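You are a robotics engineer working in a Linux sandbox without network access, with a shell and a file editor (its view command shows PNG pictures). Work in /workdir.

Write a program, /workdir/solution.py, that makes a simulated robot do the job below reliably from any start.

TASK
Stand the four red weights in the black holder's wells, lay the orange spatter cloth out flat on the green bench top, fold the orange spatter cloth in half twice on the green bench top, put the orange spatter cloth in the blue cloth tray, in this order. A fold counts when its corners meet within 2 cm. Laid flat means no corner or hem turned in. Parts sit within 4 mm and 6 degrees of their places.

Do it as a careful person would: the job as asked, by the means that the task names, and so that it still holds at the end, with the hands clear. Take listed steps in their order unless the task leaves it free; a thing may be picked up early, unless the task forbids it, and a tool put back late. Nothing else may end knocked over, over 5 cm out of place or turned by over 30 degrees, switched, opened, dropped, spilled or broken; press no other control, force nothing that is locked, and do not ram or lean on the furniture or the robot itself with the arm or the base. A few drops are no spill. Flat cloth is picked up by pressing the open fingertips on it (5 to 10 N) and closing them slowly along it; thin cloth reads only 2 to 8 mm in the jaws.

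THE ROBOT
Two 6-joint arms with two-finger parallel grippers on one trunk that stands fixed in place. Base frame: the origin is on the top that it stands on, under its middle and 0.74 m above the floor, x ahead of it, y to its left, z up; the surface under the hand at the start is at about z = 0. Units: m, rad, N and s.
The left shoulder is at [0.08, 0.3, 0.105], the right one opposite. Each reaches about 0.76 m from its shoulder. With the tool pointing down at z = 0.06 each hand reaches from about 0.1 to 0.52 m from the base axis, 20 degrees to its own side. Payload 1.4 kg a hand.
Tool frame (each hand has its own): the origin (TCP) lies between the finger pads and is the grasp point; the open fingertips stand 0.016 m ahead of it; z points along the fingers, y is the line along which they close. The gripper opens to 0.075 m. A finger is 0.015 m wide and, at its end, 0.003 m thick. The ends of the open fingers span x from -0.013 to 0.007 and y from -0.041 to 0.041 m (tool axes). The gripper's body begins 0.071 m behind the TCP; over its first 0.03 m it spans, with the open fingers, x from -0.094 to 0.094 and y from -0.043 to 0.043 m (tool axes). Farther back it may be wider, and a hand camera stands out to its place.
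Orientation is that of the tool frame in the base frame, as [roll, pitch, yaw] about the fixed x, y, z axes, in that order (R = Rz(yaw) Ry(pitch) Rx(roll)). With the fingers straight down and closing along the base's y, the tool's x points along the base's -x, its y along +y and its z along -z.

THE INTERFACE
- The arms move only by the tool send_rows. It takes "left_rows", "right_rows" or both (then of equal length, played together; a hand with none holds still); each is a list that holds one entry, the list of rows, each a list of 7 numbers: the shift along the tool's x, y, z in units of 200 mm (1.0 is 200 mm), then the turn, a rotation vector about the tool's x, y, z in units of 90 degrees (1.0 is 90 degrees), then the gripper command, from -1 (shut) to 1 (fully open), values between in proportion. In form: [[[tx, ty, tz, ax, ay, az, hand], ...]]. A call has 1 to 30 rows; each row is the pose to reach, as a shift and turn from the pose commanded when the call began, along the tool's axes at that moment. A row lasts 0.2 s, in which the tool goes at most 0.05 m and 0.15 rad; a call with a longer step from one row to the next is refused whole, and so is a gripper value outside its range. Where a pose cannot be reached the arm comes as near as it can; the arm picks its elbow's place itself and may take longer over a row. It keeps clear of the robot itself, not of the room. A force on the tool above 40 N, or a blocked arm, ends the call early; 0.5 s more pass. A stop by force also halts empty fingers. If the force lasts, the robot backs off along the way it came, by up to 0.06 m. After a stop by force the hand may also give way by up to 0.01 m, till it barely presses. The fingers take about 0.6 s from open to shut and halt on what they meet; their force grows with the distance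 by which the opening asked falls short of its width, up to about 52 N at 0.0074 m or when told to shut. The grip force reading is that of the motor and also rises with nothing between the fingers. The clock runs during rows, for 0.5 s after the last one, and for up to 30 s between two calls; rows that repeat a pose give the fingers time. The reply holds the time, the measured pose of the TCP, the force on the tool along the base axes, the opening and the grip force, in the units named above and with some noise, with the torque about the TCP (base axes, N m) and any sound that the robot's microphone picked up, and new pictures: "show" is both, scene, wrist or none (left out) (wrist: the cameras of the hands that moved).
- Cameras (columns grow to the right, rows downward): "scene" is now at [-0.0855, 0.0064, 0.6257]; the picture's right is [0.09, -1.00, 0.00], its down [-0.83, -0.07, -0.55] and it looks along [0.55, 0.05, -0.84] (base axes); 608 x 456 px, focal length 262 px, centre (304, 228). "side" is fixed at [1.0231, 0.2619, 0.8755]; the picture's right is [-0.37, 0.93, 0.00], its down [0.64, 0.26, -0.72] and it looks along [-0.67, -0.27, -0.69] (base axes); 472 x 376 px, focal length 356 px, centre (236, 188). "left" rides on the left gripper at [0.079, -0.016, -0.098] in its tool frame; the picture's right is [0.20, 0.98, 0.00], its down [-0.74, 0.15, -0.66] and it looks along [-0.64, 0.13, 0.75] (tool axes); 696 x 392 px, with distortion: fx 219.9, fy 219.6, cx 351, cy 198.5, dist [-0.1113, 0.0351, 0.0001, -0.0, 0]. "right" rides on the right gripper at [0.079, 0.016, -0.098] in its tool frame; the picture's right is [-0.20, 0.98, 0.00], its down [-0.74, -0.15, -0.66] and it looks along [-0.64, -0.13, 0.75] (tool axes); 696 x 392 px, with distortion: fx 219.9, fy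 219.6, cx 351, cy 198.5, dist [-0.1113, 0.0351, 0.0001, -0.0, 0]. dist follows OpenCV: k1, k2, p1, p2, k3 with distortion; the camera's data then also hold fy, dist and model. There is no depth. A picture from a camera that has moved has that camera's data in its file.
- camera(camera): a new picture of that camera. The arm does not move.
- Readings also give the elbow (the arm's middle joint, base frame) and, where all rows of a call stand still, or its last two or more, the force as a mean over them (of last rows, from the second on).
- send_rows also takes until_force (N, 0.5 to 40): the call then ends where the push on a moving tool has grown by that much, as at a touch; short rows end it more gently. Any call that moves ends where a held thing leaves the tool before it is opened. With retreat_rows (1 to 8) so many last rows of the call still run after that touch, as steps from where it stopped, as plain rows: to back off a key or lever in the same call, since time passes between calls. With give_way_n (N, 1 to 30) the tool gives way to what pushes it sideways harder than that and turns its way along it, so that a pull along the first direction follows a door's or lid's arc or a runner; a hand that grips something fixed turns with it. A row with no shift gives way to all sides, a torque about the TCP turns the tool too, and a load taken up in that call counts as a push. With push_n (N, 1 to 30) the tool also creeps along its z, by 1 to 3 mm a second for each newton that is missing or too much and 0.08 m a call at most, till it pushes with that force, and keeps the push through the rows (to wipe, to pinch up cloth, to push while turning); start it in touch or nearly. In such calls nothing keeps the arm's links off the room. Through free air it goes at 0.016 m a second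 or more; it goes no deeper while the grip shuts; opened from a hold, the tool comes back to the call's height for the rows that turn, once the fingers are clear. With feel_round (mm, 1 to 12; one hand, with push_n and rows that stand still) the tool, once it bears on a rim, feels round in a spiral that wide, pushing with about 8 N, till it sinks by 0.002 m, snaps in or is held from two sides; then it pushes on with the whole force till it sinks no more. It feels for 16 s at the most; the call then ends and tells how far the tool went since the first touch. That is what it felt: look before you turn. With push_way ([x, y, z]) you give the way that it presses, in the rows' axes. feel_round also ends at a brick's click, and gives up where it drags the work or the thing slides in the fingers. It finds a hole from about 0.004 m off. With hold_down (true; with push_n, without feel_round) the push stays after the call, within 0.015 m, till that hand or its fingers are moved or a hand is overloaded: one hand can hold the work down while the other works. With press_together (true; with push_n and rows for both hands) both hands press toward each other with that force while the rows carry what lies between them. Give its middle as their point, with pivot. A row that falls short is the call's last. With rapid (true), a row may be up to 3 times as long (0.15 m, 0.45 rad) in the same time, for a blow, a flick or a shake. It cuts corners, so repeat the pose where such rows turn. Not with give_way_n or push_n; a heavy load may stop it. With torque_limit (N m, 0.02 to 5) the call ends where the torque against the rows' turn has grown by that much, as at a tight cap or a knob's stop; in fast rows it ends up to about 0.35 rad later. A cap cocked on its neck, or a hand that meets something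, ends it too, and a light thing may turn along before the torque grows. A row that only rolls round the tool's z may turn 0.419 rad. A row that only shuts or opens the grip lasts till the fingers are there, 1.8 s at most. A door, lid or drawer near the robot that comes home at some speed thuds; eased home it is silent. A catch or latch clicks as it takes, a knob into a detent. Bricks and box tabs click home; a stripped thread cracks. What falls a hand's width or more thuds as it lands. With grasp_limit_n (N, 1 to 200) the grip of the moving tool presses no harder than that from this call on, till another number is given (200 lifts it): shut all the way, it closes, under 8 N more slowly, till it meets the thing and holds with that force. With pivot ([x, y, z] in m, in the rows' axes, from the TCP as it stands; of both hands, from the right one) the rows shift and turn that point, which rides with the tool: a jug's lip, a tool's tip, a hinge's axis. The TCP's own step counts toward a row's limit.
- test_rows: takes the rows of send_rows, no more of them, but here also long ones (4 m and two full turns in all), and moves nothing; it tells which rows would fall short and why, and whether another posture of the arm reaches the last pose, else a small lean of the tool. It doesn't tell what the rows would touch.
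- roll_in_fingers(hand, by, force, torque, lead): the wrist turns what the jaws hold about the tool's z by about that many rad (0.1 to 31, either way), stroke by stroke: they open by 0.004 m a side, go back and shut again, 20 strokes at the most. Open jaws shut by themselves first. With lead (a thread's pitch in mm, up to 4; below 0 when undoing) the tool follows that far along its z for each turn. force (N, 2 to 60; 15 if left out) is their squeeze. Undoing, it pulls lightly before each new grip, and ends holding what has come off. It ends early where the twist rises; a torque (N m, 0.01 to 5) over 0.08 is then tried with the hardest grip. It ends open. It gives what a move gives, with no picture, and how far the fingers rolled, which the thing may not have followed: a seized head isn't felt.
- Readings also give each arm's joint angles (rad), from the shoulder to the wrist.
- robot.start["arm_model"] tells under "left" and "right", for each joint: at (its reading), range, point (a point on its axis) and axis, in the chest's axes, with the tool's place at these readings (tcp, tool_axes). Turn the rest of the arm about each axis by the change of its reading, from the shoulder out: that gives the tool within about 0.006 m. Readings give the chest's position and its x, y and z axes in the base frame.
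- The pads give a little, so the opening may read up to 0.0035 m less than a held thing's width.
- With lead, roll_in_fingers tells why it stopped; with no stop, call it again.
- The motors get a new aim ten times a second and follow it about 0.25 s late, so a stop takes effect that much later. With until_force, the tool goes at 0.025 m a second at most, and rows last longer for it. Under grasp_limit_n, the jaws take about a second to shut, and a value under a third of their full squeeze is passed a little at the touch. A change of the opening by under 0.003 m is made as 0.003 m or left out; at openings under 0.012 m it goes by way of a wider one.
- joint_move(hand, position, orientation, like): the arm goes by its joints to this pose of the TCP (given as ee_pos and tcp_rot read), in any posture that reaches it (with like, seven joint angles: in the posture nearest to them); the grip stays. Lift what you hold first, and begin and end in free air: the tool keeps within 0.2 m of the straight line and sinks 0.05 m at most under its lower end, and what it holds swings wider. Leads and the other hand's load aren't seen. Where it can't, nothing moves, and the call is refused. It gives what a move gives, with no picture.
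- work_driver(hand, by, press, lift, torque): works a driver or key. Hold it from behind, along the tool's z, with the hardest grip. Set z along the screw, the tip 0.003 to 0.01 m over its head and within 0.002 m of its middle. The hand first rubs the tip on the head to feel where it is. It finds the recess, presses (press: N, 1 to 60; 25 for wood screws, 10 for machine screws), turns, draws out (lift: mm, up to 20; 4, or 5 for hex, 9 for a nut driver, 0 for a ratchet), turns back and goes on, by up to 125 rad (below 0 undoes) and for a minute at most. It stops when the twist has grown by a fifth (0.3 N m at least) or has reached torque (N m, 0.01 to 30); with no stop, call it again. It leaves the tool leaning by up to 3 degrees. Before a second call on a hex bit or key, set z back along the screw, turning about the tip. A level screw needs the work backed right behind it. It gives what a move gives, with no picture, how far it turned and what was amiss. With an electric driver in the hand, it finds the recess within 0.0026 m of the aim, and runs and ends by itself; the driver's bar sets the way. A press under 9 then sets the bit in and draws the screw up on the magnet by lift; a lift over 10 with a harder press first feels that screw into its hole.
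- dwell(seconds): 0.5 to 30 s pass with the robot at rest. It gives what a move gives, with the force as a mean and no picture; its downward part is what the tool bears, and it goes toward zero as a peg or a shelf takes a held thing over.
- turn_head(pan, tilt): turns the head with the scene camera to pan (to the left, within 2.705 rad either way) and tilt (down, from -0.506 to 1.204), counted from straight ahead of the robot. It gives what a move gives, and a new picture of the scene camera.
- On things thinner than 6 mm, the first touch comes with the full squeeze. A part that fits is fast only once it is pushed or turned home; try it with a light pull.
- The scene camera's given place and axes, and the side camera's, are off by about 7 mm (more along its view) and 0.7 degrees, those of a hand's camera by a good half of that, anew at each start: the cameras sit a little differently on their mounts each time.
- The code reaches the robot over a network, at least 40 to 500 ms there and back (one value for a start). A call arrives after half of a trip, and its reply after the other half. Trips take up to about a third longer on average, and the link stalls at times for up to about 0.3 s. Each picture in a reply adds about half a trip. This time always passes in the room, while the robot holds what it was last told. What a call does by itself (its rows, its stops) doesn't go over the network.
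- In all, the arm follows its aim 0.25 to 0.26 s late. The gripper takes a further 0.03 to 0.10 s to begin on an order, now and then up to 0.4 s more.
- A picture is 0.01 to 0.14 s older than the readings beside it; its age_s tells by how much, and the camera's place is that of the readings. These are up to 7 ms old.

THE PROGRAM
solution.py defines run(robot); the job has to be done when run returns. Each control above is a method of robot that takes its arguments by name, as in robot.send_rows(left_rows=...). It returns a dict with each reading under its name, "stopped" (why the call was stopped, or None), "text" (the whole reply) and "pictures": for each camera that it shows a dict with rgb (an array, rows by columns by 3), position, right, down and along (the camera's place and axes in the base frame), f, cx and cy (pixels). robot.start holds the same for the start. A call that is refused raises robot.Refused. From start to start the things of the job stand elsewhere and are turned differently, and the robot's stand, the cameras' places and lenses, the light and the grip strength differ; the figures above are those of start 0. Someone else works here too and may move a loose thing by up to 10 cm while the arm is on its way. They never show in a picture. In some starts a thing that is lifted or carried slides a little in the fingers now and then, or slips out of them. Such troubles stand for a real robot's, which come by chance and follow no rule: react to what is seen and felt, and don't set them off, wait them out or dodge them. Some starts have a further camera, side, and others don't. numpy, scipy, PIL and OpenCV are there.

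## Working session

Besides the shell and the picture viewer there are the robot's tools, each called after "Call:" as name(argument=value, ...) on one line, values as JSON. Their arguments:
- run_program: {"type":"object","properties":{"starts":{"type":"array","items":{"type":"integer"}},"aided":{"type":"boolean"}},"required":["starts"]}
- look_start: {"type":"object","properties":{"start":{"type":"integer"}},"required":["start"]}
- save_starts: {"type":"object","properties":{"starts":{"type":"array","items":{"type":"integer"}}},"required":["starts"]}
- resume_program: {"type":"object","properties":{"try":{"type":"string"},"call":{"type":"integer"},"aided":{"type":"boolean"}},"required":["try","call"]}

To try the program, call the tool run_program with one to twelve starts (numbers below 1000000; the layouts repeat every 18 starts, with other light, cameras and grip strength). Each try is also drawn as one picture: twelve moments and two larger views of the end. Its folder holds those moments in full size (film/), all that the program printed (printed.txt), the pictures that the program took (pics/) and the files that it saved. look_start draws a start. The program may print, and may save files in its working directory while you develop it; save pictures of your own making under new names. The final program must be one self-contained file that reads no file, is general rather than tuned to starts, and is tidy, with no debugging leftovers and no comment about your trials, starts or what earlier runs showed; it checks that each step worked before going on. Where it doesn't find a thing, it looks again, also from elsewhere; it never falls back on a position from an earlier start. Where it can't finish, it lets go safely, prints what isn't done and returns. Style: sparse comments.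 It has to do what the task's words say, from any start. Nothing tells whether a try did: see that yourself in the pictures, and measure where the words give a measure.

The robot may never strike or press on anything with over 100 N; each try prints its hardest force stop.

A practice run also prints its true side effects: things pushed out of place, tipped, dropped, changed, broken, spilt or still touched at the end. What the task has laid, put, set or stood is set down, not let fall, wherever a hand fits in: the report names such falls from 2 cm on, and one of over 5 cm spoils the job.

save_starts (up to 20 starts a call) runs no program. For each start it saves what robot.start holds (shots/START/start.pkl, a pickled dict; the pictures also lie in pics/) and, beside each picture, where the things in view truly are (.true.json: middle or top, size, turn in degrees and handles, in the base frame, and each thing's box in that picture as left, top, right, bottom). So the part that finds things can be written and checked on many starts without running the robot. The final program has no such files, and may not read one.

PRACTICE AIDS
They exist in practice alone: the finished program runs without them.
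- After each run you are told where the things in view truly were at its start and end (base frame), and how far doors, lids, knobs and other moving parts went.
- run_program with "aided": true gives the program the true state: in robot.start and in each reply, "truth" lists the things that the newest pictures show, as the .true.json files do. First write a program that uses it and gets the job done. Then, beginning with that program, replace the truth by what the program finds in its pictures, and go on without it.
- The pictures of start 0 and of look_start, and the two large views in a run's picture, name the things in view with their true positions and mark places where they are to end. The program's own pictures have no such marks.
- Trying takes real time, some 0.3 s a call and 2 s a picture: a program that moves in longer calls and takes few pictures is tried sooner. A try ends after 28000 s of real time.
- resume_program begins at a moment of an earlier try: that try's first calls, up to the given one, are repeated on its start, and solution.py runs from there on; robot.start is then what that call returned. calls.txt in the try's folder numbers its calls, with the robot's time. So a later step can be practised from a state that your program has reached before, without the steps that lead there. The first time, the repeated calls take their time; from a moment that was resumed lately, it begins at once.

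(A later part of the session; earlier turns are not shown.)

```bash
cd /workdir; cat src/6_cloth.py
```

```text
# ---------------------------------------------------------------- the cloth

HALF = CLOTH_SIDE / 2
WHOLE_RANGE = CLOTH_SIDE - .016, CLOTH_SIDE + .018
FOLDED_RANGE, PACKET_RANGE = (HALF - .035, HALF + .012), (HALF - .04, HALF + .025)


class Cloth:
    """Spreads, folds and stows the cloth; a picture after each step decides what comes next."""

    def __init__(self, rig, bench):
        self.rig, self.bench, self.hands = rig, bench, Hands(rig)
        self.folds = 0
        self.hem_tries = self.shifts = self.turned_corners = 0
        self.missed, self.closed_sides = [], []

    def put_away(self):
        for _ in range(24):
            self.rig.park(*self.rig.arms)
            view, patch = self.find()
            sheet = Sheet(view, patch)
            if self.folds == 2 and self.is_stowed(patch, sheet):
                return
            try:
                self.advance(patch, sheet)
            except Stopped:
                self.set_down()
        raise Unfinished('the cloth does not lie folded twice in the tray')

    def find(self):
        for heading in (None, 1., 1.9):
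            if heading:
                self.rig.park(*self.rig.arms, heading=heading)
            view = self.bench.survey()
            for arm in self.rig.arms:
                arm.obstacles = self.bench.obstacles
            patch = Patch(view)
            if patch.area > .004:
                return view, patch
        raise Unfinished('the cloth is not to be seen on the bench')

    def is_stowed(self, patch, sheet):
        return outside(self.bench.tray, TRAY.top[0], patch.rim).max() < .004 and sheet.measures(PACKET_RANGE, PACKET_RANGE, .02)

    def advance(self, patch, sheet):
        if sheet.measures(WHOLE_RANGE, WHOLE_RANGE, .016):
            self.folds = 0
            if not self.shift(sheet, self.place, 0., .02):
                grips = self.inspect(sheet)
                if grips:
                    self.fold_once(sheet, grips)
                else:
                    self.spread(patch)
        elif self.folds and sheet.measures(FOLDED_RANGE, WHOLE_RANGE, .018):
            self.folds = 1
            stance = self.straddle(sheet.centre, sheet.yaw)
            if stance[0] > .13 or not self.shift(sheet, *self.strip_place(), .005):
                self.fold_again(sheet, *stance[1:])
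        elif self.folds == 2 and sheet.measures(FOLDED_RANGE, FOLDED_RANGE, .022):
            if not self.line_up(sheet):
                self.stow(sheet)
        elif self.overhangs(patch) and self.shifts < 2:
            self.shifts += 1
            self.draw_back(patch)
        else:
            self.folds = self.shifts = 0
            self.spread(patch)

    def set_down(self):
        """After a mishap, lays what is still held back on the bench."""
        rig, hands = self.rig, self.hands
        held = [arm for arm in rig.arms if hands.holds(arm)]
        aloft = any(arm.pose[0][2] > .07 or arm.pose[0][0] > self.bench.edge for arm in held)
        keeper = max(held, key=lambda arm: -abs(arm.base[1] - self.place[1])) if aloft else None
        others = [arm for arm in rig.arms if arm is not keeper]
        rig.rise(*others)
        if keeper:
            rig.park(*others)
            hands.roll[keeper] = np.clip(-keeper.q[5] * keeper.axes[5] @ keeper.tcp_axes[:, 2], -1.6, 1.6)
            try:
                hands.carry({keeper: (at(self.place + [.08, 0], .42), None)},
                            {keeper: (np.array([.24, self.place[1] + .04 * keeper.side, .035]), None)}, pace=.03)
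                hands.let_go(keeper)
            except Stopped:
                rig.rise(keeper)
        rig.park(*rig.arms)

    @property
    def place(self):
        """Where the middle of the flat cloth belongs."""
        return np.array([self.bench.edge - HALF - .025, np.clip(0., *self.bench.lane(HALF + .035))])

    def shift(self, sheet, centre, yaw, tolerance):
        """Slides the cloth to a place by its leading hem, unless it is there or will not come nearer."""
        size = sheet.depths.mean(), sheet.widths.mean()
        off = norm(square(sheet.centre, sheet.yaw, size) - square(centre, yaw, size)).max()
        tight = self.bench.room(square(sheet.centre, sheet.yaw, size)) < 0 or sheet.corners[:, 0].max() > self.bench.edge - .004
        if off < tolerance * (1 if tight else 2) or self.shifts >= 2:
            self.shifts = 0
            return False
        self.shifts += 1
        self.slide(sheet.centre, sheet.yaw, size[0], centre, yaw)
        return True

    def slide(self, centre, yaw, depth, goal, goal_yaw):
        ahead = (depth / 2 - .05) * (1 if goal[0] > centre[0] + .01 else -1)
        self.hands.slide({arm: [(middle + ahead * towards(angle) + arm.side * .11 * across(towards(angle)), 0.)
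                                for middle, angle in ((centre, yaw), (goal, goal_yaw))] for arm in self.rig.arms})

    # -------- spreading

    def spread(self, patch):
        """Two neighbouring corners come by way of two opposite ones: the lowest point of a hanging cloth is a corner."""
        hands, (x, y) = self.hands, self.place
        hem = self.hem_corners(patch) if self.hem_tries < 3 else None
        self.hem_tries = self.hem_tries + 1 if hem else 0
        if hem:
            self.take(hem, .024)
        else:
            arm = self.take_tip(patch)
            for _ in range(3):
                self.take_far_end(arm)
                span = hands.stretch(x, y, .34)
                if span > 1.16 * CLOTH_SIDE:
                    break
                hands.let_go(arm)
                self.rig.park(arm)
                arm = self.rig.other(arm)
            else:
                raise Stopped('opposite corners were not found')
            self.take_apex(span - .01)
        span = hands.stretch(x - .02, y, .42)
        if not .78 * CLOTH_SIDE < span < 1.07 * CLOTH_SIDE:
            raise Stopped('these are not neighbouring corners')
        self.lay_out(span - .005)

    def tip_cost(self, arm, tip, inward):
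        point = tip + .025 * inward
        fingers = point + np.outer([-.03, 0, .03], across(inward))
        walls = min(outside(self.bench.holder, HOLDER.top[0], fingers).min(),
                    np.abs(outside(self.bench.tray, TRAY.top[0] - .006, fingers)).min(), self.bench.edge - point[0])
        return (self.hands.stance(arm, point, inward)[0] + 3 * (walls < .004)
                + 2 * self.misses_at(tip))

    def misses_at(self, tip):
        return sum(norm(tip - other) < .03 for other in self.missed)

    def hem_corners(self, patch):
        """The far corners of a cloth that lies nearly open, or else its near ones."""
        options = []
        for ahead in (1, -1) if patch.area > .55 * CLOTH_SIDE ** 2 else ():
            tips = {arm: patch.rim[np.argmax(patch.rim @ [ahead, arm.side])] for arm in self.rig.arms}
            tips = {arm: (tip, patch.inward(tip)) for arm, tip in tips.items()}
            span = norm(np.subtract(*(tip for tip, _ in tips.values())))
            if -.025 < span - CLOTH_SIDE < .03:
                options.append((20 * abs(span - CLOTH_SIDE) - ahead + sum(self.tip_cost(arm, *tips[arm]) for arm in tips), tips))
        cost, tips = min(options, key=lambda option: option[0], default=(np.inf, None))
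        return tips if cost < 3.5 else None

    def take_tip(self, patch):
        middle = patch.points.mean(0)
        tips = sorted(((fill - 2 * norm(tip - middle), tip, patch.inward(tip)) for tip, fill in patch.tips()),
                      key=lambda option: option[0])[:5] + [(1., middle, towards(0.))]
        options = [(rank + .15 * self.tip_cost(arm, tip, inward) + .08 * (arm is self.bench.holder_arm), arm, tip, inward)
                   for rank, tip, inward in tips for arm in self.rig.arms]
        _, arm, tip, inward = min(options, key=lambda option: option[0])
        self.take({arm: (tip, inward)})
        return arm

    def take(self, tips, depth=.035, jaw=.042):
        """Pinches just inside each tip, as the hand's own picture shows it."""
        hands, grips = self.hands, {}
        depth += .008 * min(2, max(self.misses_at(tip) for tip, _ in tips.values()))
        for arm, (tip, inward) in tips.items():
            self.missed.append(tip)
            grips[arm] = self.grip_at(arm, tip, inward, depth)
        for arm, view in hands.hover(grips).items():
            tip, inward = tips[arm]
            patch = Patch(view, tip, (.11, .11))
            if not len(patch.points) or norm(patch.points - grips[arm][0]).min() > .02:
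                raise Stopped('the cloth is not where it was')
            near = [(norm(other - tip), other) for other, _ in patch.tips() if patch.inward(other) @ inward > .5]
            gap, other = min(near, key=lambda option: option[0], default=(1., None))
            if gap < .03:
                grips[arm] = self.grip_at(arm, other, patch.inward(other), depth, grips[arm][1])
        hands.pinch(grips, jaw)
        del self.missed[-len(tips):]

    def grip_at(self, arm, tip, inward, depth, axes=None):
        point = tip + depth * inward
        if axes is not None:
            return point, axes
        _, axes, self.hands.facing[arm] = self.hands.stance(arm, point, inward)
        if axes is None:
            raise Stopped('out of reach')
        return point, axes

    def take_second(self, arm, within, reach, **options):
        """While the other hand holds on, takes the point of the outline that reaches farthest."""
        rig = self.rig
        for _ in range(3):
            patch = Patch(rig.look())
            rim = patch.rim[within(patch.rim)]
            if not len(rim):
                break
            tip = rim[np.argmax(reach(rim))]
            try:
                return self.take({arm: (tip, patch.inward(tip))}, **options)
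            except Stopped:
                self.hands.confirm([rig.other(arm)])
                rig.rise(arm)
                rig.park(arm)
        raise Stopped('no second corner could be taken')

    def take_far_end(self, arm):
        """Lets the cloth hang from one hand and draws it out along the bench; the other hand takes its end."""
        hands, edge, y = self.hands, self.bench.edge, self.place[1]
        back = .04 * (arm is self.bench.tray_arm)
        top, end = np.array([edge - .17 - back, y - .1 * arm.side, .52]), np.array([edge - .08 - back, y + .42 * arm.side, .18])
        hands.carry({arm: (at(.7 * arm.goal[0] + .3 * top, .22), None)}, {arm: (top, None)}, rest=1)
        hands.carry({arm: (end, -arm.side * np.pi / 2)}, rest=1)
        self.take_second(self.rig.other(arm), lambda rim: (end[1] - rim[:, 1]) * arm.side > .15, lambda rim: norm(rim - end[:2]))

    def take_apex(self, span):
        """Lays the doubled triangle down; one hand lets go and takes the upper corner at its apex."""
        hands, (x, y) = self.hands, self.place
        arm = min(self.rig.arms, key=lambda arm: abs(arm.base[1] - y + .03))
        hands.carry_both([(x + .15, .3), (.25, .1)], y - .02 * arm.side, span, pace=.03)
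        hands.carry({arm: (np.array([.23, y + .09 * arm.side, .04]), None)})
        hands.let_go(arm)
        self.rig.park(arm)
        self.take_second(arm, lambda rim: np.abs(rim[:, 1] - y) < .2, lambda rim: rim[:, 0], depth=.028, jaw=.036)

    def lay_out(self, span):
        """Swings the lower hem in and lays the cloth away from it, so that the held corners drop over the bench's edge."""
        hands, edge, y = self.hands, self.bench.edge, self.place[1]
        x = max(edge - .335, .24)
        swing = [(x + .08, .435), (x + .04, .44), (x, .44), (x, .41), (x + .02, .37)]
        for attempt in range(3):
            down = np.linspace((x + .05, .33), (edge - .01, .08), 11), np.linspace((edge, .065), (edge + .07 - .02 * attempt, .035), 4)
            hands.carry_both([(x + .12, .435)], y, span, .7, pace=.025, rest=4)
            hands.carry_both(np.vstack([swing, *down]), y, span, .7, pace=.06, rapid=True, rest=1)
            patch = Patch(self.rig.look(), (edge - .25, y), (.24, .35))
            if patch.area > .25 * CLOTH_SIDE ** 2:
                hem = self.near_hem(patch, y)
                if hem.max() < edge - .285 or attempt and np.median(hem) < edge - .265 and patch.area > .5 * CLOTH_SIDE ** 2:
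                    return hands.let_go(*self.rig.arms)
        raise Stopped('the cloth has not opened')

    @staticmethod
    def near_hem(patch, y):
        return np.array([patch.points[np.abs(patch.points[:, 1] - y - aside) < .004, 0].min(initial=1.)
                         for aside in np.linspace(-.12, .12, 13)])

    def overhangs(self, patch):
        at_edge = patch.rim[patch.rim[:, 0] > self.bench.edge - .008, 1]
        return patch.area > .4 * CLOTH_SIDE ** 2 and len(at_edge) > 0 and np.ptp(at_edge) > .2

    def draw_back(self, patch):
        y = np.percentile(patch.points[:, 1], [3, 97]).mean()
        self.slide(np.array([np.percentile(self.near_hem(patch, y), 70) + HALF, y]), 0., CLOTH_SIDE, self.place, 0.)

    # -------- folding: lifted by its middle line, the cloth hangs with its corners together

    def inspect(self, sheet):
        """Looks at the corners from over the middle of each side; gives the grips there, if none is turned in."""
        hands, grips, turned = self.hands, {}, []
        for arm in self.rig.arms:
            hands.facing[arm], hands.lean[arm] = 1, 0.
            point = self.side_middle(arm, sheet)
            grips[arm] = point, hands.upright(arm, point, sheet.yaw - arm.side * np.pi / 2)
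        for arm, view in hands.hover(grips).items():
            sheet.drift(view, self.bench.boxes)
            turned += [sheet.turned_in(view, k) for k in ((2, 3) if arm.side > 0 else (0, 1))]
        if max(turned) < .009 + .002 * self.turned_corners:
            return grips
        self.turned_corners += 1
        return None

    def fold_once(self, sheet, grips):
        hands = self.hands
        centre, yaw = self.strip_place()
        hands.pinch(grips, .04, tries=3)
        left, right = (grips[arm][0] for arm in self.rig.arms)
        span, middle = norm(left - right) + .01, (left + right) / 2
        hands.together(hands.abreast(at(middle + [.02, 0], .12), sheet.yaw, span, 0., .02),
                       hands.abreast(at(middle + [.05, 0], .27), 0., span, .3))
        self.lay_fold(span, centre + [0, middle[1] - sheet.centre[1]], yaw)
        self.folds = 1

    @staticmethod
    def side_middle(arm, sheet):
        right, left = sheet.corners[:2].mean(0), sheet.corners[2:].mean(0)
        middle, bow = (left, sheet.bows[2]) if arm.side > 0 else (right, sheet.bows[0])
        return middle + arm.side * (.018 - bow) * unit(right - left) + [.002, 0]

    def straddle(self, centre, yaw):
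        """Two hands one behind the other on a strip: the room between the arms, the far arm and its lean."""
        best = 0., None, None
        for far in self.rig.arms:
            near, out = self.rig.other(far), (HALF / 2 - .018) * towards(yaw)
            lean = next((lean for lean in np.arange(0, .55, .1) if self.hands.can_touch(far, centre + out, tool(yaw, lean))), None)
            if lean is not None and self.hands.can_touch(near, centre - out, tool(yaw, .6)):
                a, b = (arm.links(arm.solve(self.hands.touching(point, R, .015), R)[0])[0] for arm, point, R
                        in ((far, centre + out, tool(yaw, lean)), (near, centre - out, tool(yaw, .6))))
                room = min(norm(a[3:] - b[2]).min(), norm(b[3:] - a[2]).min(), .18) - .02 * lean
                best = max(best, (room, far, lean), key=lambda option: option[0])
        return best

    def strip_place(self):
        """A place for the strip from which both hands can take it for the second fold."""
        best, y = (-1., np.array([.335, self.place[1]]), 0.), self.place[1]
        options = itertools.product((0., .08, -.08, .16, -.16), (.335, .36, .385), (0., .015, -.015, .03, -.03))
        for yaw, x, aside in sorted(options, key=lambda option: 2 * abs(option[0]) + 3 * option[1] + 2 * abs(option[2])):
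            centre = np.array([x, y + aside])
            outline = cloth_outline(square(centre, yaw, (HALF, CLOTH_SIDE)))[1][:, :2]
            squeeze = max(0., .012 - self.bench.room(outline))
            if .15 - 2 * squeeze > best[0]:
                score = min(self.straddle(centre, yaw)[0], .15) - 2 * squeeze - .03 * abs(yaw)
                best = max(best, (score, centre, yaw), key=lambda option: option[0])
            if best[0] > .147:
                break
        return best[1:]

    def fold_again(self, sheet, far, lean):
        rig, hands = self.rig, self.hands
        if far is None:
            self.folds = 0
            raise Stopped('the strip is out of reach')
        near, ahead = rig.other(far), towards(sheet.yaw)
        hands.facing, hands.lean = {far: -1, near: 1}, {far: -lean, near: .6}
        points = {far: sheet.corners[[1, 2]].mean(0) + (sheet.bows[1] - .02) * ahead,
                  near: sheet.corners[[0, 3]].mean(0) - (sheet.bows[3] - .014) * ahead}
        view = hands.come_in(near, points[near], tool(sheet.yaw, .3), .07)
        grips = {near: (points[near] - sheet.drift(view, self.bench.boxes), tool(sheet.yaw, .6))}
        rig.go(near, *rig.route(near, at(near.base + [.28, 0], .14), tool(0., .2)), rest=0)
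        view = hands.come_in(far, points[far] - .09 * ahead, tool(sheet.yaw, lean), .067)
        grips[far] = points[far] - sheet.drift(view, self.bench.boxes), tool(sheet.yaw, lean)
        rig.go(far, Step(hands.touching(*grips[far], .03)), rest=0)
        hands.come_in(near, *grips[near], .035)
        hands.pinch(grips, OPEN, tries=3)
        span, middle = norm(grips[far][0] - grips[near][0]) + .008, (grips[far][0] + grips[near][0]) / 2
        centre = np.array([self.bench.edge - .14, np.clip(.05 * far.side, *self.bench.lane(HALF / 2 + .03))])
        yaw, steps = sheet.yaw - far.side * np.pi / 2, []
        for share, onward, z in ((.08, 0., .1), (.35, 0., .245), (.55, .55, .26), (.75, .75, .26), (1., 1., .26)):
            hands.lean[far] = -lean + onward * (lean + .1)
            steps.append(hands.abreast(at(middle + onward * (centre - middle), z), yaw * (1 - share), span, .45 * share, .025))
        hands.together(*steps)
        self.lay_fold(span, centre, 0.)
        self.folds, self.closed_sides = 2, [np.pi, near.side * np.pi / 2]

    def lay_fold(self, span, centre, yaw):
        """Draws the hanging halves in over the bench's edge, which keeps their hems from turning under."""
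        hands, edge, ahead = self.hands, self.bench.edge, towards(yaw)
        end = centre - .09 * ahead
        y = end[1] + .3 * ahead[1]
        hands.together(*(hands.abreast([edge + x, y, z], 0., span, tilt)
                         for x, z, tilt in ((-.075, .27, .5), (.035, .25, .7), (.04, .13, .7))), rest=2)
        hands.together(hands.abreast([edge - .025, y, .05], 0., span, .7, .02),
                       hands.abreast([edge - .115, .7 * y + .3 * end[1], .035], .4 * yaw, span, .6, .02),
                       hands.abreast(at(end + .03 * ahead, .025), yaw, span, .5, .02),
                       hands.abreast(at(end, .02), yaw, span, .5, .01), rest=1)
        self.rig.move({arm: [Step(jaw=arm.width * 2.5 + .01), Step(arm.goal[0] + at(-.03 * ahead, .008), pace=.008),
                             Step(arm.goal[0] + at(-.03 * ahead, .05))] for arm in self.rig.arms}, rest=0)

    # -------- into the tray

    @property
    def way_in(self):
        return nearest_side(self.bench.tray[2], self.bench.tray_arm.side * np.pi / 2)

    def leading_side(self, sheet):
        """The bearing of the closed side that is to go first; open hems would be tucked under."""
        self.closed_sides = [nearest_side(sheet.yaw, side) for side in self.closed_sides]
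        return min(self.closed_sides, key=lambda side: abs(wrap(side - self.way_in)))

    def line_up(self, sheet):
        """Turns and slides the packet till it faces the tray squarely, unless it does."""
        arm, way = self.bench.tray_arm, towards(self.way_in)
        angle = wrap(self.way_in - self.leading_side(sheet))
        goal = self.bench.tray[:2] - .3 * way
        goal[0] = np.clip(goal[0], .29, self.bench.edge - .15)
        if abs(angle) < .2 and abs((goal - sheet.centre) @ across(way)) < .05 or self.shifts >= 3:
            self.shifts = 0
            return False
        self.shifts += 1
        heading = arm.heading((sheet.centre + goal) / 2) - angle / 2
        self.hands.slide({arm: [(sheet.centre + share * (goal - sheet.centre), heading + share * angle)
                                for share in np.linspace(0, 1, 5)]}, OPEN)
        self.closed_sides = [side + angle for side in self.closed_sides]
        return True

    def stow(self, sheet):
        """Pinches all layers near the leading side, trails the packet over the rim and smooths the ridge out again."""
        rig, hands, bench, arm = self.rig, self.hands, self.bench, self.bench.tray_arm

        def step(point, way, height, pace=.02):
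            R = hands.upright(arm, point, bearing(way) - arm.side * np.pi / 2)
            return Step(hands.touching(point, R, height), R, press=0., pace=pace)

        lead = towards(self.leading_side(sheet))
        point = sheet.centre + (np.sort((sheet.corners - sheet.centre) @ lead)[2:].mean() - .062) * lead
        R = step(point, lead, 0.).R
        view = hands.hover({arm: (point, R)}, .06)[arm]
        point = point - sheet.drift(view, bench.boxes)
        hands.pinch({arm: (point, R)}, OPEN, least=.006)
        bench.survey()
        way, tray = towards(self.way_in), bench.tray[:2]
        rig.go(arm, step(point + .02 * lead, lead, .035, .01), step(tray - .21 * way, way, .062), step(tray - .03 * way, way, .06),
               step(tray + .04 * way, way, .04), step(tray + .03 * way, way, .005, .008), Step(press=7., rows=2))
        hands.confirm([arm])
        rig.go(arm, Step(arm.goal[0] + at(.018 * way, 0), jaw=OPEN, rows=8), Step(press=0.), Step(arm.goal[0] + at(.018 * way, .06), pace=.015))
```

```bash
cd /workdir; cat src/2_vision.py src/2_vision_cloth.py; cat dev/trace.py dev/e_all.py dev/off.py dev/sum.py
```

```text
# ---------------------------------------------------------------- pictures

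class View:
    """A picture with its colour classes and its camera's corrected pose."""

    def __init__(self, picture, arm=None):
        self.rgb = picture['rgb']
        self.focal = np.array([picture['f'], picture.get('fy', picture['f'])])
        self.centre = np.array([picture['cx'], picture['cy']]) - .5
        self.bend = picture.get('dist', (0., 0.))[:2]
        if arm:
            self.q = arm.q
            self.mount(arm)
        else:
            self.place = np.array(picture['position'])
            self.axes = Rotation.from_matrix([picture[k] for k in ('right', 'down', 'along')]).as_matrix()
        self.classify()

    def classify(self):
        """Colours are balanced on the bench's green; at a glancing angle the cloth looks pale."""
        r, g, b = cv2.GaussianBlur(self.rgb.astype(np.float32), (0, 0), .7).transpose(2, 0, 1)
        warm, cold, level = (r - g) / (r + g + 10), (b - g) / (b + g + 10), 90.
        bench = (warm < -.07) & (cold < .03) & (g > 30)
        if bench.sum() > 3000:
            warm, cold, level = warm - np.median(warm[bench]) - .13, cold - np.median(cold[bench]) - .095, np.median(g[bench])
        green, red = (warm < -.08) & (cold < .08), (warm > .35) & (cold > -.17)
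        pale = (warm > .08) & (cold < -.4 * warm) & (r > 1.3 * level) & (cv2.dilate(red.astype(np.uint8), np.ones((9, 9))) == 0)
        grey, dim = (np.abs(warm) < .1) & (np.abs(cold) < .17), green & (g < .5 * level)
        self.masks = {'green': green, 'bench': green & ~dim, 'blue': (warm < -.1) & (cold > .12), 'red': red, 'grey': grey,
                      'orange': (warm > .14) & (cold < -.17) | pale, 'black': grey & (r + g + b < 390) | dim,
                      'ground': (warm < -.04) | (warm < .06) & (g > level)}
        self.contrast = {'blue': g - b, 'red': g - r, 'orange': g - r, 'grey': g - r, 'black': 1.7 * g - r}

    def mount(self, arm, error=None):
        self.hand = p, R = arm.true(self.q, error)[:2]
        self.place, self.axes = p + R @ arm.lens_place, arm.lens_turn @ R.T

    def corrected(self, error):
        view = object.__new__(View)
        view.__dict__.update(self.__dict__)
        view.place, view.axes = self.place + error[3:] @ self.axes, turn(error[:3]) @ self.axes
        return view

    def project(self, points):
        local = (points - self.place) @ self.axes.T
        flat = local[..., :2] / np.maximum(local[..., 2:], 1e-3)
        r2 = (flat ** 2).sum(-1, keepdims=True)
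        return flat * (1 + self.bend[0] * r2 + self.bend[1] * r2 ** 2) * self.focal + self.centre

    def rays(self, pixels):
        flat = seen = (pixels - self.centre) / self.focal
        for _ in range(10):
            r2 = (flat ** 2).sum(-1, keepdims=True)
            flat = seen / (1 + self.bend[0] * r2 + self.bend[1] * r2 ** 2)
        return np.concatenate([flat, np.ones_like(flat[..., :1])], -1) @ self.axes

    def on_level(self, pixels, z=0.):
        rays = self.rays(pixels)
        return (self.place + rays * (z - self.place[2]) / np.minimum(rays[..., 2:], -1e-3))[..., :2]

    def blobs(self, colour, least):
        count, labels, stats, _ = cv2.connectedComponentsWithStats(self.masks[colour].astype(np.uint8))
        return [np.argwhere(labels == k)[:, ::-1] for k in range(1, count) if stats[k, cv2.CC_STAT_AREA] >= least]


class Chart:
    """A picture seen from above, on one level."""

    def __init__(self, view, z=0., cell=.005, low=(-.1, -.85), high=(.8, .85)):
        self.view, self.low, self.cell = view, np.array(low), cell
        x, y = (np.arange(a, b, cell) for a, b in zip(low, high))
        points = np.stack(np.broadcast_arrays(x[None], y[:, None], z), -1)
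        self.pixels = np.clip(view.project(points), -9999, 9999).astype(np.float32)

    def __getitem__(self, colour):
        return cv2.remap(self.view.masks[colour].astype(np.float32), self.pixels, None, cv2.INTER_LINEAR)

    def points(self, cells):
        return self.low + self.cell * np.asarray(cells)

    def cells(self, points):
        return (points - self.low) / self.cell

    def room(self, free, points):
        """How far the points lie inside a mask."""
        mask = np.pad(free[1:-1, 1:-1].astype(np.uint8), 1)
        return self.cell * sample(cv2.distanceTransform(mask, cv2.DIST_L2, 5), self.cells(points))


def sample(image, pixels):
    return map_coordinates(image.astype(np.float32), [pixels[..., 1], pixels[..., 0]], order=1)


Box = namedtuple('Box', 'colour top foot height')
HOLDER = Box('black', np.array([.1435, .1435]), np.array([.1435, .1435]), .017)
TRAY = Box('blue', np.array([.281, .281]), np.array([.274, .274]), .026)
PLATE = Box('grey', np.array([.07, .198]), np.array([.07, .198]), .002)
WELL_PITCH, WELL_FLOOR = .073, .005
DISC_RADIUS, DISC_HEIGHT, KNOB_HEIGHT, KNOB_WIDTH = .02, .012, .043, .021
CLOTH_SIDE = .41
RED_BLEED = .8  # pixels by which red spreads beyond its edges


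def wells_of(holder):
    return square(holder, holder[2], WELL_PITCH)


def box_outline(box, pose, eye, level=0.):
    """Colour, points and anticlockwise tangents of a box's outline as seen from the eye."""
    points, tangents = [], []
    for k in range(4):
        out = towards(pose[2] + k * np.pi / 2)
        beyond = (eye[:2] - pose[:2]) @ out - box.top[k % 2] / 2
        shows_foot = beyond * box.height / (eye[2] - box.height) > (box.top - box.foot)[k % 2] / 2
        size, z = (box.foot, 0.) if shows_foot else (box.top, box.height)
        along = np.linspace(-.42, .42, 20)[:, None] * size[1 - k % 2] * across(out)
        points.append(np.c_[pose[:2] + out * size[k % 2] / 2 + along, np.full(20, z + level)])
        tangents.append(np.tile(at(across(out), 0), (20, 1)))
    return box.colour, np.vstack(points), np.vstack(tangents)


def disc_outline(foot, eye, sunk=False):
    low, high = np.linspace(-1.3, 1.3, 15), np.linspace(1.75, 2.2, 3)
    rim = towards(bearing(eye - foot) + np.r_[low, high, -high]).T
    points = np.c_[DISC_RADIUS * rim, np.r_[np.full(15, sunk * DISC_HEIGHT), np.full(6, DISC_HEIGHT)]]
    return 'red', foot + points, np.c_[across(rim), np.zeros(len(rim))]


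def cloth_outline(corners, bows=np.zeros(4), shares=np.linspace(.04, .96, 30)):
    hems = np.roll(corners, -1, 0) - corners
    bulges = np.sin(np.pi * shares)[:, None] * (bows[:, None] * across(unit(hems)))[:, None]
    points = (corners[:, None] + shares[:, None] * hems[:, None] - bulges).reshape(-1, 2)
    tangents = np.repeat(unit(hems), len(shares), 0)
    return 'orange', np.c_[points, np.full(len(points), .002)], np.c_[tangents, np.zeros(len(points))]


def outline_pixels(view, outline):
    pixels = view.project(outline[1])
    return pixels, across(unit(view.project(outline[1] + 1e-4 * outline[2]) - pixels))


def borders(view, colour):
    return view.masks[colour], ~view.masks['red'] if colour == 'red' else view.masks['ground' if colour == 'orange' else 'bench']


def best_shift(view, outline, reach):
    pixels, normals = outline_pixels(view, outline)
    steps = np.arange(-reach, reach + 1, 2)
    shifts = np.array(list(itertools.product(steps, steps)))
    inside, outside = borders(view, outline[0])
    score = sum((sample(inside, pixels + shifts[:, None] - d * normals)
                 * sample(outside, pixels + shifts[:, None] + d * normals)).sum(1) for d in (4, 8))
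    return shifts[np.argmax(score - .05 * norm(shifts))]


def find_edges(view, outline, reach, shift=0):
    pixels, normals = outline_pixels(view, outline)
    pixels = pixels + shift
    steps = np.arange(-reach - 3, reach + 3.01, .5)
    lines = pixels[:, None] + steps[None, :, None] * normals[:, None]
    inside, outside = (sample(mask, lines) > .7 for mask in borders(view, outline[0]))
    profile = sample(view.contrast[outline[0]], lines)
    slope = profile[:, 2:] - profile[:, :-2]
    valid = slope[:, 5:-5] * inside[:, :-12] * outside[:, 12:]
    near = valid.argmax(1)[:, None] + 5 + np.arange(-4, 5)
    weight = np.maximum(np.take_along_axis(slope, near, 1), 0) ** 2 + 1e-9
    offset = (weight * steps[1:-1][near]).sum(1) / weight.sum(1) - RED_BLEED * (outline[0] == 'red')
    limits = np.array(view.rgb.shape[1::-1]) - 1
    seen = ((lines[:, [0, -1]] > 0) & (lines[:, [0, -1]] < limits)).all((1, 2))
    return pixels + offset[:, None] * normals, normals, seen & (valid.max(1) > 2)


def fit_outlines(sights, guess, spread, reaches, search=0):
    """Fits the numbers that sights(x) turns into (view, outline) pairs; also counts each outline's matches."""
    x = guess = np.array(guess, float)
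    for reach in reaches:
        found = [find_edges(view, outline, reach, best_shift(view, outline, search) if search else 0)
                 for view, outline in sights(x)]
        search, soft = 0, max(.4, reach / 3)

        def misses(x):
            return [((view.project(outline[1]) - pixels) * normals).sum(1)[good]
                    for (view, outline), (pixels, normals, good) in zip(sights(x), found)]

        def cost(z):
            miss = np.concatenate(misses(guess + z * spread))
            return np.r_[np.sign(miss) * soft * np.sqrt(np.log1p((miss / (soft * stretch)) ** 2)) * stretch, .6 * z]

        for stretch in (10, 1) if reach > 6 else (1,):
            x = guess + spread * least_squares(cost, (x - guess) / spread, max_nfev=8).x
    return x, [int((np.abs(miss) < max(1.2, .4 * reaches[-1])).sum()) for miss in misses(x)]


def find_box(view, box):
    """Rough pose of a square thing on the bench, or None."""
    chart = Chart(view, box.height / 2)
    inside, green = chart[box.colour], chart['green']
    half, best = box.top[0] / 2, (0, None)
    steps = np.arange(-int(1.6 * half / chart.cell), int(1.6 * half / chart.cell) + 1) * chart.cell
    for yaw in np.arange(-np.pi / 4, np.pi / 4, .07):
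        x, y = np.meshgrid(steps, steps)
        out = np.maximum(np.abs(x * np.cos(yaw) + y * np.sin(yaw)), np.abs(y * np.cos(yaw) - x * np.sin(yaw))) - half
        core, ring = (out < 0) * 1., ((out > .002) & (out < .022)) * 1.
        filled = cv2.filter2D(inside, -1, core / core.sum()) - 2 * cv2.filter2D(green, -1, core / core.sum())
        score = np.maximum(filled, 0) * cv2.filter2D(green, -1, ring / ring.sum())
        if score.max() > best[0]:
            best = score.max(), np.r_[chart.points(np.unravel_index(score.argmax(), score.shape)[::-1]), yaw]
    return best[1] if best[0] > .15 else None


def find_fingertip(view, expected):
    """The pixel of a fingertip in front of a plain coloured ground, or None."""
    x, y = np.round(expected).astype(int) - 26
    patch = cv2.GaussianBlur(view.rgb[y:y + 56, x:x + 52].astype(np.float32), (0, 0), .8)
    chroma = patch - patch.mean(2, keepdims=True)
    contrast = chroma @ unit(np.median(chroma[:30].reshape(-1, 3), 0))
    ground, finger = np.percentile(contrast, 60), np.percentile(contrast[-10:], 8)
    if ground - finger < 7:
        return None
    mask = cv2.resize(contrast, None, fx=4, fy=4, interpolation=cv2.INTER_CUBIC) < (ground + finger) / 2
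    _, labels, stats, _ = cv2.connectedComponentsWithStats(mask.astype(np.uint8))
    rows, columns = np.nonzero(labels == 1 + stats[1:, cv2.CC_STAT_AREA].argmax())
    top = rows.min()
    if top < 12 or top > 175 or not (14 < (rows == top + 16).sum() < 56 and (rows == top + 48).sum() < 95):
        return None
    return np.array([x + (columns[rows < top + 6].mean() - 1.5) / 4, y + (top - 1.5) / 4])


class Patch:
    """The cloth's silhouette on one level, as far as a picture shows it."""

    def __init__(self, view, centre=(.35, 0.), half=(.45, .8), z=.002):
        self.chart = chart = Chart(view, z, .002, np.subtract(centre, half), np.add(centre, half))
        count, labels, stats, _ = cv2.connectedComponentsWithStats((chart['orange'] > .5).astype(np.uint8))
        areas = stats[:, cv2.CC_STAT_AREA] * (np.arange(count) > 0)
        self.mask = (areas >= max(.15 * areas.max(), 40))[labels].astype(np.uint8)
        self.points = chart.points(np.argwhere(self.mask)[:, ::-1])
        self.area = len(self.points) * chart.cell ** 2
        contours = cv2.findContours(self.mask, cv2.RETR_EXTERNAL, cv2.CHAIN_APPROX_NONE)[0]
        self.cells = np.vstack([np.zeros((0, 1, 2), int), *contours])[:, 0]
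        self.rim = chart.points(self.cells)

    def inward(self, point, radius=.045):
        return unit(self.points[norm(self.points - point) < radius].mean(0) - point)

    def tips(self):
        """The points that stick out, each with the share of cloth round it: a quarter at a right angle."""
        x, y = self.cells.T
        fills = []
        for size in (21, 41):
            disc = cv2.getStructuringElement(cv2.MORPH_ELLIPSE, (size, size)).astype(np.float32)
            fills.append(cv2.filter2D(self.mask.astype(np.float32), -1, disc / disc.sum())[y, x])
        fill, tips = np.mean(fills, 0), []
        for k in np.argsort(fill):
            if fill[k] < .42 and fill[k] <= fill[norm(self.rim - self.rim[k]) < .025].min() and all(
                    norm(self.rim[k] - tip) > .025 for tip, _ in tips):
                tips.append((self.rim[k], fill[k]))
        return tips


class Sheet:
    """The cloth as a quadrilateral with bowed hems; its depth runs along its yaw, its width across."""

    def __init__(self, view, patch):
        centre, size, angle = cv2.minAreaRect(patch.rim.astype(np.float32))
        quarters = round(angle / 90)
        box = square(np.array(centre), np.radians(angle - 90 * quarters), size[::-1] if quarters % 2 else size)
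        x = fit_outlines(lambda x: [(view, cloth_outline(x[:8].reshape(4, 2), x[8:]))], np.r_[box.ravel(), np.zeros(4)],
                         np.repeat([.01, .006], [8, 4]), (5, 3, 2))[0]
        self.corners, self.bows = corners, bows = x[:8].reshape(4, 2), x[8:]
        hems = np.roll(corners, -1, 0) - corners
        self.depths, self.widths = norm(hems[::2]), norm(hems[1::2])
        self.centre, self.yaw = corners.mean(0), bearing(hems[0] - hems[2] - across(hems[1] - hems[3]))
        outline = cloth_outline(corners, bows, np.linspace(0, 1, 100))[1][:, :2]
        gaps = norm(outline[:, None] - patch.rim)
        rounding = .008 * (norm(outline[:, None] - corners).min(1) < .02)
        self.flaw = max(gaps.min(0).max(), (gaps.min(1) - rounding).max(), np.abs(bows).max())

    def measures(self, depth, width, flaw):
        return (self.flaw < flaw and depth[0] < self.depths.min() and self.depths.max() < depth[1]
                and width[0] < self.widths.min() and self.widths.max() < width[1])

    def turned_in(self, view, k):
        """How much is missing of a corner's right angle, in a hand's picture."""
        corner = self.corners[k]
        rim = (Patch(view, corner, (.09, .09)).rim - corner) @ np.linalg.inv(unit(corner - self.corners[[k - 1, k - 3]]))
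        if not len(rim):
            return np.inf
        rim = rim[norm(rim - rim[rim.sum(1).argmax()]) < .045]
        return (rim.max(0).sum() - rim.sum(1).max()) / np.sqrt(2)

    def drift(self, view, boxes):
        """How far the fingertips truly lie from where they are reckoned to be, by their hand's picture."""
        outlines = [cloth_outline(self.corners, self.bows)] + [box_outline(box, pose, view.place) for box, pose in boxes]
        x, counts = fit_outlines(lambda x: [(view.corrected(x), outline) for outline in outlines], np.zeros(6),
                                 np.repeat([.015, .012], 3), (20, 10, 6))
        seen, tip = view.corrected(x), view.hand[0] + TIP * view.hand[1][:, 2]
        drift = (seen.place + view.axes @ (tip - view.place) @ seen.axes - tip)[:2]
        if counts[0] < 20 or norm(drift) > .035:
            raise Stopped('the cloth is not where it was')
        return drift
def trace(cls, *names):
    def fmt(x):
        if isinstance(x, View): return 'view'
        if isinstance(x, Arm): return x.name
        if isinstance(x, (list, tuple)): return '[' + ' '.join(fmt(y) for y in x[:6]) + ']'
        if isinstance(x, np.ndarray): return str(x) if x.size <= 12 else 'arr%s' % (x.shape,)
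        if isinstance(x, float): return '%.4g' % x
        return '.' if isinstance(x, (Sheet, Patch, dict)) else str(x)[:60]
    for name in names:
        def make(f, name):
            def g(self, *a, **k):
                dbg('>', name, fmt(a), k or '')
                r = f(self, *a, **k)
                if r is not None: dbg('<', name, fmt(r))
                return r
            return g
        setattr(cls, name, make(getattr(cls, name), name))
_f = fit_outlines
def fit_outlines(*a, **k):
    x, c = _f(*a, **k); dbg('  fit', x, c); return x, c
_rec = Rig.rise
def _recover(self, *a, **k):
    import sys; dbg('RECOVER', sys.exc_info()[1]); return _rec(self, *a, **k)
Rig.rise = _recover
trace(Weights, 'fetch', 'seat', 'check', 'set_aside', 'search', 'straighten', 'pull_out')
trace(Cloth, 'set_down', 'shift', 'slide', 'spread', 'hem_corners', 'take_tip', 'take', 'take_far_end', 'take_apex', 'lay_out', 'fold_once', 'strip_place', 'fold_again', 'lay_fold', 'stow', 'draw_back', 'line_up')
trace(Hands, 'stretch', 'let_go')
_sinit = Stopped.__init__
def _si(self, *a): _sinit(self, *a); dbg('!! Stopped', *a)
Stopped.__init__ = _si
def _found(self, r):
    tag('find f%d' % self.folds)
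    _LOG[-1]['extra'] = dict(edge=self.bench.edge, folds=self.folds, holder=self.bench.holder, tray=self.bench.tray)
    c, o = tcloth()
    if c is not None:
        d = norm(c[:, None] - c)
        dbg('   TRUE', np.round(c, 3).tolist(), o, 'gaps', np.round(np.sort(d[np.triu_indices(4, 1)]) * 1000).astype(int))
after(Cloth, 'find', _found)
after(Sheet, '__init__', lambda s, r, v, p: dbg('   SHEET c', s.centre, 'yaw %.2f' % s.yaw, 'd', s.depths, 'w', s.widths, 'flaw %.4f' % s.flaw, 'area %.3f' % (p.area / CLOTH_SIDE ** 2)))
after(Hands, 'stretch', lambda s, r, *a: snap(s.rig, 'stretch %.3f' % r))
after(Hands, 'hover', lambda s, r, *a: tag('hover'))
def _pinched(self, arms):
    dbg('   held', [(a.name, round(a.width, 4)) for a in arms])
before(Hands, 'confirm', _pinched)
def _grips(self, grips, *a, **k):
    c, o = tcloth()
    for arm, (p, R) in grips.items():
        dbg('   PINCH', arm.name, p, 'facing', self.facing.get(arm), 'head %.2f' % bearing(-R[:, 0]), 'z', R[:, 2], '' if c is None else np.round(norm(c[:, :2] - p), 3))
before(Hands, 'pinch', _grips)
_lk = Rig.look
def _look(self, arm=None):
    import sys
    r = _lk(self, arm); n = sys._getframe(1).f_code.co_name
    if n != 'survey':
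        tag(n); c, o = tcloth()
        if c is not None: dbg('   true', n, np.round(c, 3).tolist())
    return r
Rig.look = _look
after(Bench, 'calibrate', lambda b, r: dbg('CAL holder', b.holder, 'tray', b.tray, 'edge', b.edge, [(a.name, np.round(np.degrees(a.error[:6]), 1).tolist()) for a in b.rig.arms]))
after(Weights, 'stand_all', lambda w, r: dbg('WEIGHTS', [np.round(t['centre'], 4).tolist() for t in truth('weight')], w.bench.wells.round(4).tolist()))
_n = [0]
def _limit(self, *a):
    _n[0] += 1
    if _n[0] > LIMIT or _T['t'] > TMAX: raise Unfinished('debug limit')
before(Cloth, 'advance', _limit)
LIMIT = 24; TMAX = 620
after(Cloth, 'lay_out', lambda *a: 0)
_nh = Cloth.near_hem
def _near(patch, y):
    h = _nh(patch, y); dbg('   hem', np.round(h * 1000).astype(int), 'area %.2f' % (patch.area / CLOTH_SIDE ** 2)); return h
Cloth.near_hem = staticmethod(_near)
_dr = Sheet.drift
def _drift(self, view, boxes):
    try: alt = _dr(self, view, [])
    except Stopped: alt = None
    r = _dr(self, view, boxes); dbg('   DRIFT', r, 'cloth only', alt, 'hand', view.hand[0]); return r
Sheet.drift = _drift
after(Sheet, 'turned_in', lambda s, r, v, k: dbg('   TURNED', k, round(1000 * r)))
def _caller(names):
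    import sys
    f = sys._getframe()
    while f:
        if f.f_code.co_name in names: return f.f_code.co_name
        f = f.f_back
def _touched(self, r, grips, *a):
    for arm, (p, R) in grips.items():
        q, Q = arm.pose; dbg('   PRESSED', arm.name, 'miss', np.round(1000 * (p - (q + self.toe(Q))[:2]), 1), 'aim shift', np.round(1000 * (r[arm][0] - p), 1))
    if _caller(('fold_once', 'fold_again')): snap(self.rig, 'pressed')
after(Hands, 'press_on', _touched)
def _pinch_done(self, r, *a, **k):
    if _caller(('fold_once', 'fold_again', 'stow')): snap(self.rig, 'pinched')
after(Hands, 'pinch', _pinch_done)
before(Cloth, 'lay_fold', lambda s, *a: snap(s.rig, 'hanging'))
def _resumed_run(robot):
    rig, bench = resumed(robot); cloth = Cloth(rig, bench); cloth.folds = _STATE['extra'].get('folds', 0)
    for a in rig.arms: a.adrift = False
    global TMAX; TMAX += _T['t']
    cloth.put_away(); print('Done.')
run = guarded(_resumed_run if '_STATE' in globals() else run)
from sol import *
import sol,pickle,glob,os,sys
np.set_printoptions(suppress=True,linewidth=200,precision=4)
class Log:
    def __init__(s,d):
        L=pickle.load(open(d+'/log.pkl','rb')); s.start=L['start']; s.log=L['log']
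        class R: start=L['start']
        s.holder,s.tray=L.get('holder'),L.get('tray')
        s.rig=Rig(R)
    def pics(s,name):
        return [i for i,e in enumerate(s.log) if name in e['reply'].get('pictures',{})]
    def view(s,i,name,raw=False):
        e=s.log[i]
        if name in('scene','side'):
            v=View(e['reply']['pictures'][name]); return v if raw or name=='side' else v.corrected(e['scene_error'])
        a=getattr(s.rig,name); a.q=e['arms'][name]['q']
        if not raw:
            for k in('error','lens_place','lens_turn'): setattr(a,k,e['arms'][name][k])
        return View(e['reply']['pictures'][name],a)
    def truth(s,word,i=None):
        T=s.start['truth'] if i is None else s.log[i]['reply'].get('truth',[])
        return [t for t in T if word in t['name']]
def draw(v,outs,sc=1,flip=None):
    im=cv2.resize(v.rgb,None,fx=sc,fy=sc,interpolation=cv2.INTER_CUBIC) if sc!=1 else v.rgb.copy()
    for o in outs:
        for u in v.project(o if isinstance(o,np.ndarray) else o[1]):
            if np.abs(u).max()<5000: cv2.circle(im,tuple(np.round((u+.5)*sc-.5).astype(int)),1,(255,255,0),-1)
    return im[::-1,::-1].copy() if (hasattr(v,'q') if flip is None else flip) else im
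def sheet(ims,cols,name='a',sc=1):
    if sc!=1: ims=[cv2.resize(i,None,fx=sc,fy=sc,interpolation=cv2.INTER_AREA) for i in ims]
    H=max(i.shape[0] for i in ims);W=max(i.shape[1] for i in ims)
    M=np.zeros(((len(ims)+cols-1)//cols*H,cols*W,3),np.uint8)
    for k,i in enumerate(ims): M[k//cols*H:k//cols*H+i.shape[0],k%cols*W:k%cols*W+i.shape[1]]=i
    cv2.imwrite(f'/workdir/view/{name}.png',M[:,:,::-1])
def label(im,t):
    im=np.ascontiguousarray(im); cv2.putText(im,str(t),(4,16),0,.55,(255,255,0),1,cv2.LINE_AA); return im
def tagged(dirs,crop=None,cams=None,tags=None,sc=1,name='a',cols=None):
    rows=[]
    for d in dirs:
        L=Log(d); row=[]
        for i,e in enumerate(L.log):
            if 'tag' not in e or (tags and not any(e['tag'].startswith(t) for t in tags)): continue
            for cam in e['reply'].get('pictures',{}):
                if cams and cam not in cams: continue
                v=L.view(i,cam); im=v.rgb.copy()
                T=[t for t in e['reply'].get('truth',[]) if 'spatter' in t['name']]
                im=np.clip(im*(120/max(np.median(im[...,1]),60)),0,255).astype(np.uint8)
                P=v.project(np.array(T[0]['own_corners'])) if T else []
                if cam in('left','right'): im=im[::-1,::-1].copy(); P=np.array(im.shape[1::-1])-1-P if len(P) else P; box=(180,90,520,392)
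                elif cam=='scene': box=(134,60,474,362)
                else:
                    u=v.project(np.array([.36,0,.15])).astype(int); x=np.clip(u[0]-135,0,im.shape[1]-270); y=np.clip(u[1]-120,0,im.shape[0]-240); box=(x,y,x+270,y+240)
                k=340*sc/(box[2]-box[0]); im=cv2.resize(im[box[1]:box[3],box[0]:box[2]],None,fx=k,fy=k,interpolation=cv2.INTER_CUBIC if k>=1 else cv2.INTER_AREA)
                for j,p in enumerate(P):
                    if np.abs(p).max()<3000:
                        q=((p-box[:2]+.5)*k).astype(int); cv2.circle(im,tuple(q),1,(255,255,255),-1); cv2.putText(im,str(j),tuple(q+[3,-3]),0,.4,(255,255,255),1)
                row.append(label(im,d.split('start')[-1]+' '+e['tag']))
        rows.append(row)
    n=cols or max(map(len,rows))
    sheet([im for r in rows for im in r+[np.zeros((2,2,3),np.uint8)]*(-len(r)%n)],n,name)
"""one line per cloth round"""
import sys,re,glob
for d in sorted(sum((glob.glob('/workdir/runs/'+a) for a in sys.argv[1:]),[]),key=lambda d:int(d.split('start')[-1])):
    out=[];cur=None
    for l in open(d+'/dbg.txt'):
        m=re.match(r'\[(\d+) (\d+)\]\s+(.*)',l)
        if not m: continue
        n,t,s=m.groups()
        if s.startswith('SHEET'):
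            f=[float(x) for x in re.findall(r'-?\d*\.\d*',s)]
            cur=['%s/%ss'%(n,t),'d%d/%d w%d/%d f%d a%d'%(*[1000*x for x in f[3:8]],100*f[8])+tr]; out.append(cur)
        elif s.startswith('TRUE'):
            g=re.findall(r'\d+',s.split('gaps')[1]); tr=' (%s %s)'%(g[0],g[1]) if int(g[1])<100 else ''
            if int(g[3])<60: tr=' (%s..%s)'%(g[0],g[-1])
            if int(g[-1])<100: tr=' (max %s)'%g[-1]
        elif cur is None: continue
        elif s.startswith('> '):
            k=s.split()[1]
            if k in('take_tip','take_far_end','take_apex','lay_out','fold_once','fold_again','stow','draw_back','slide','line_up'): cur.append({'take_tip':'tip','take_far_end':'end','take_apex':'apex','lay_out':'LAY','fold_once':'F1','fold_again':'F2','draw_back':'back'}.get(k,k))
        elif s.startswith('< hem_corners'): cur.append('hem')
        elif s.startswith('< stretch'): cur.append('%.2f'%float(s.split()[2]))
        elif s.startswith('hem'):
            h=[int(x) for x in re.findall(r'\d+',s.split(']')[0])]; cur.append('[%d-%d]'%(min(h),max(h)))
        elif s.startswith('!! Stopped'): cur.append('!'+s[11:75].replace('stopped in row','row').replace('the force on the tool passed its limit at 40 N','FORCE').split('(the r')[0]+'!')
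    print('==',d[-11:])
    for o in out: print(' '.join(o))
```

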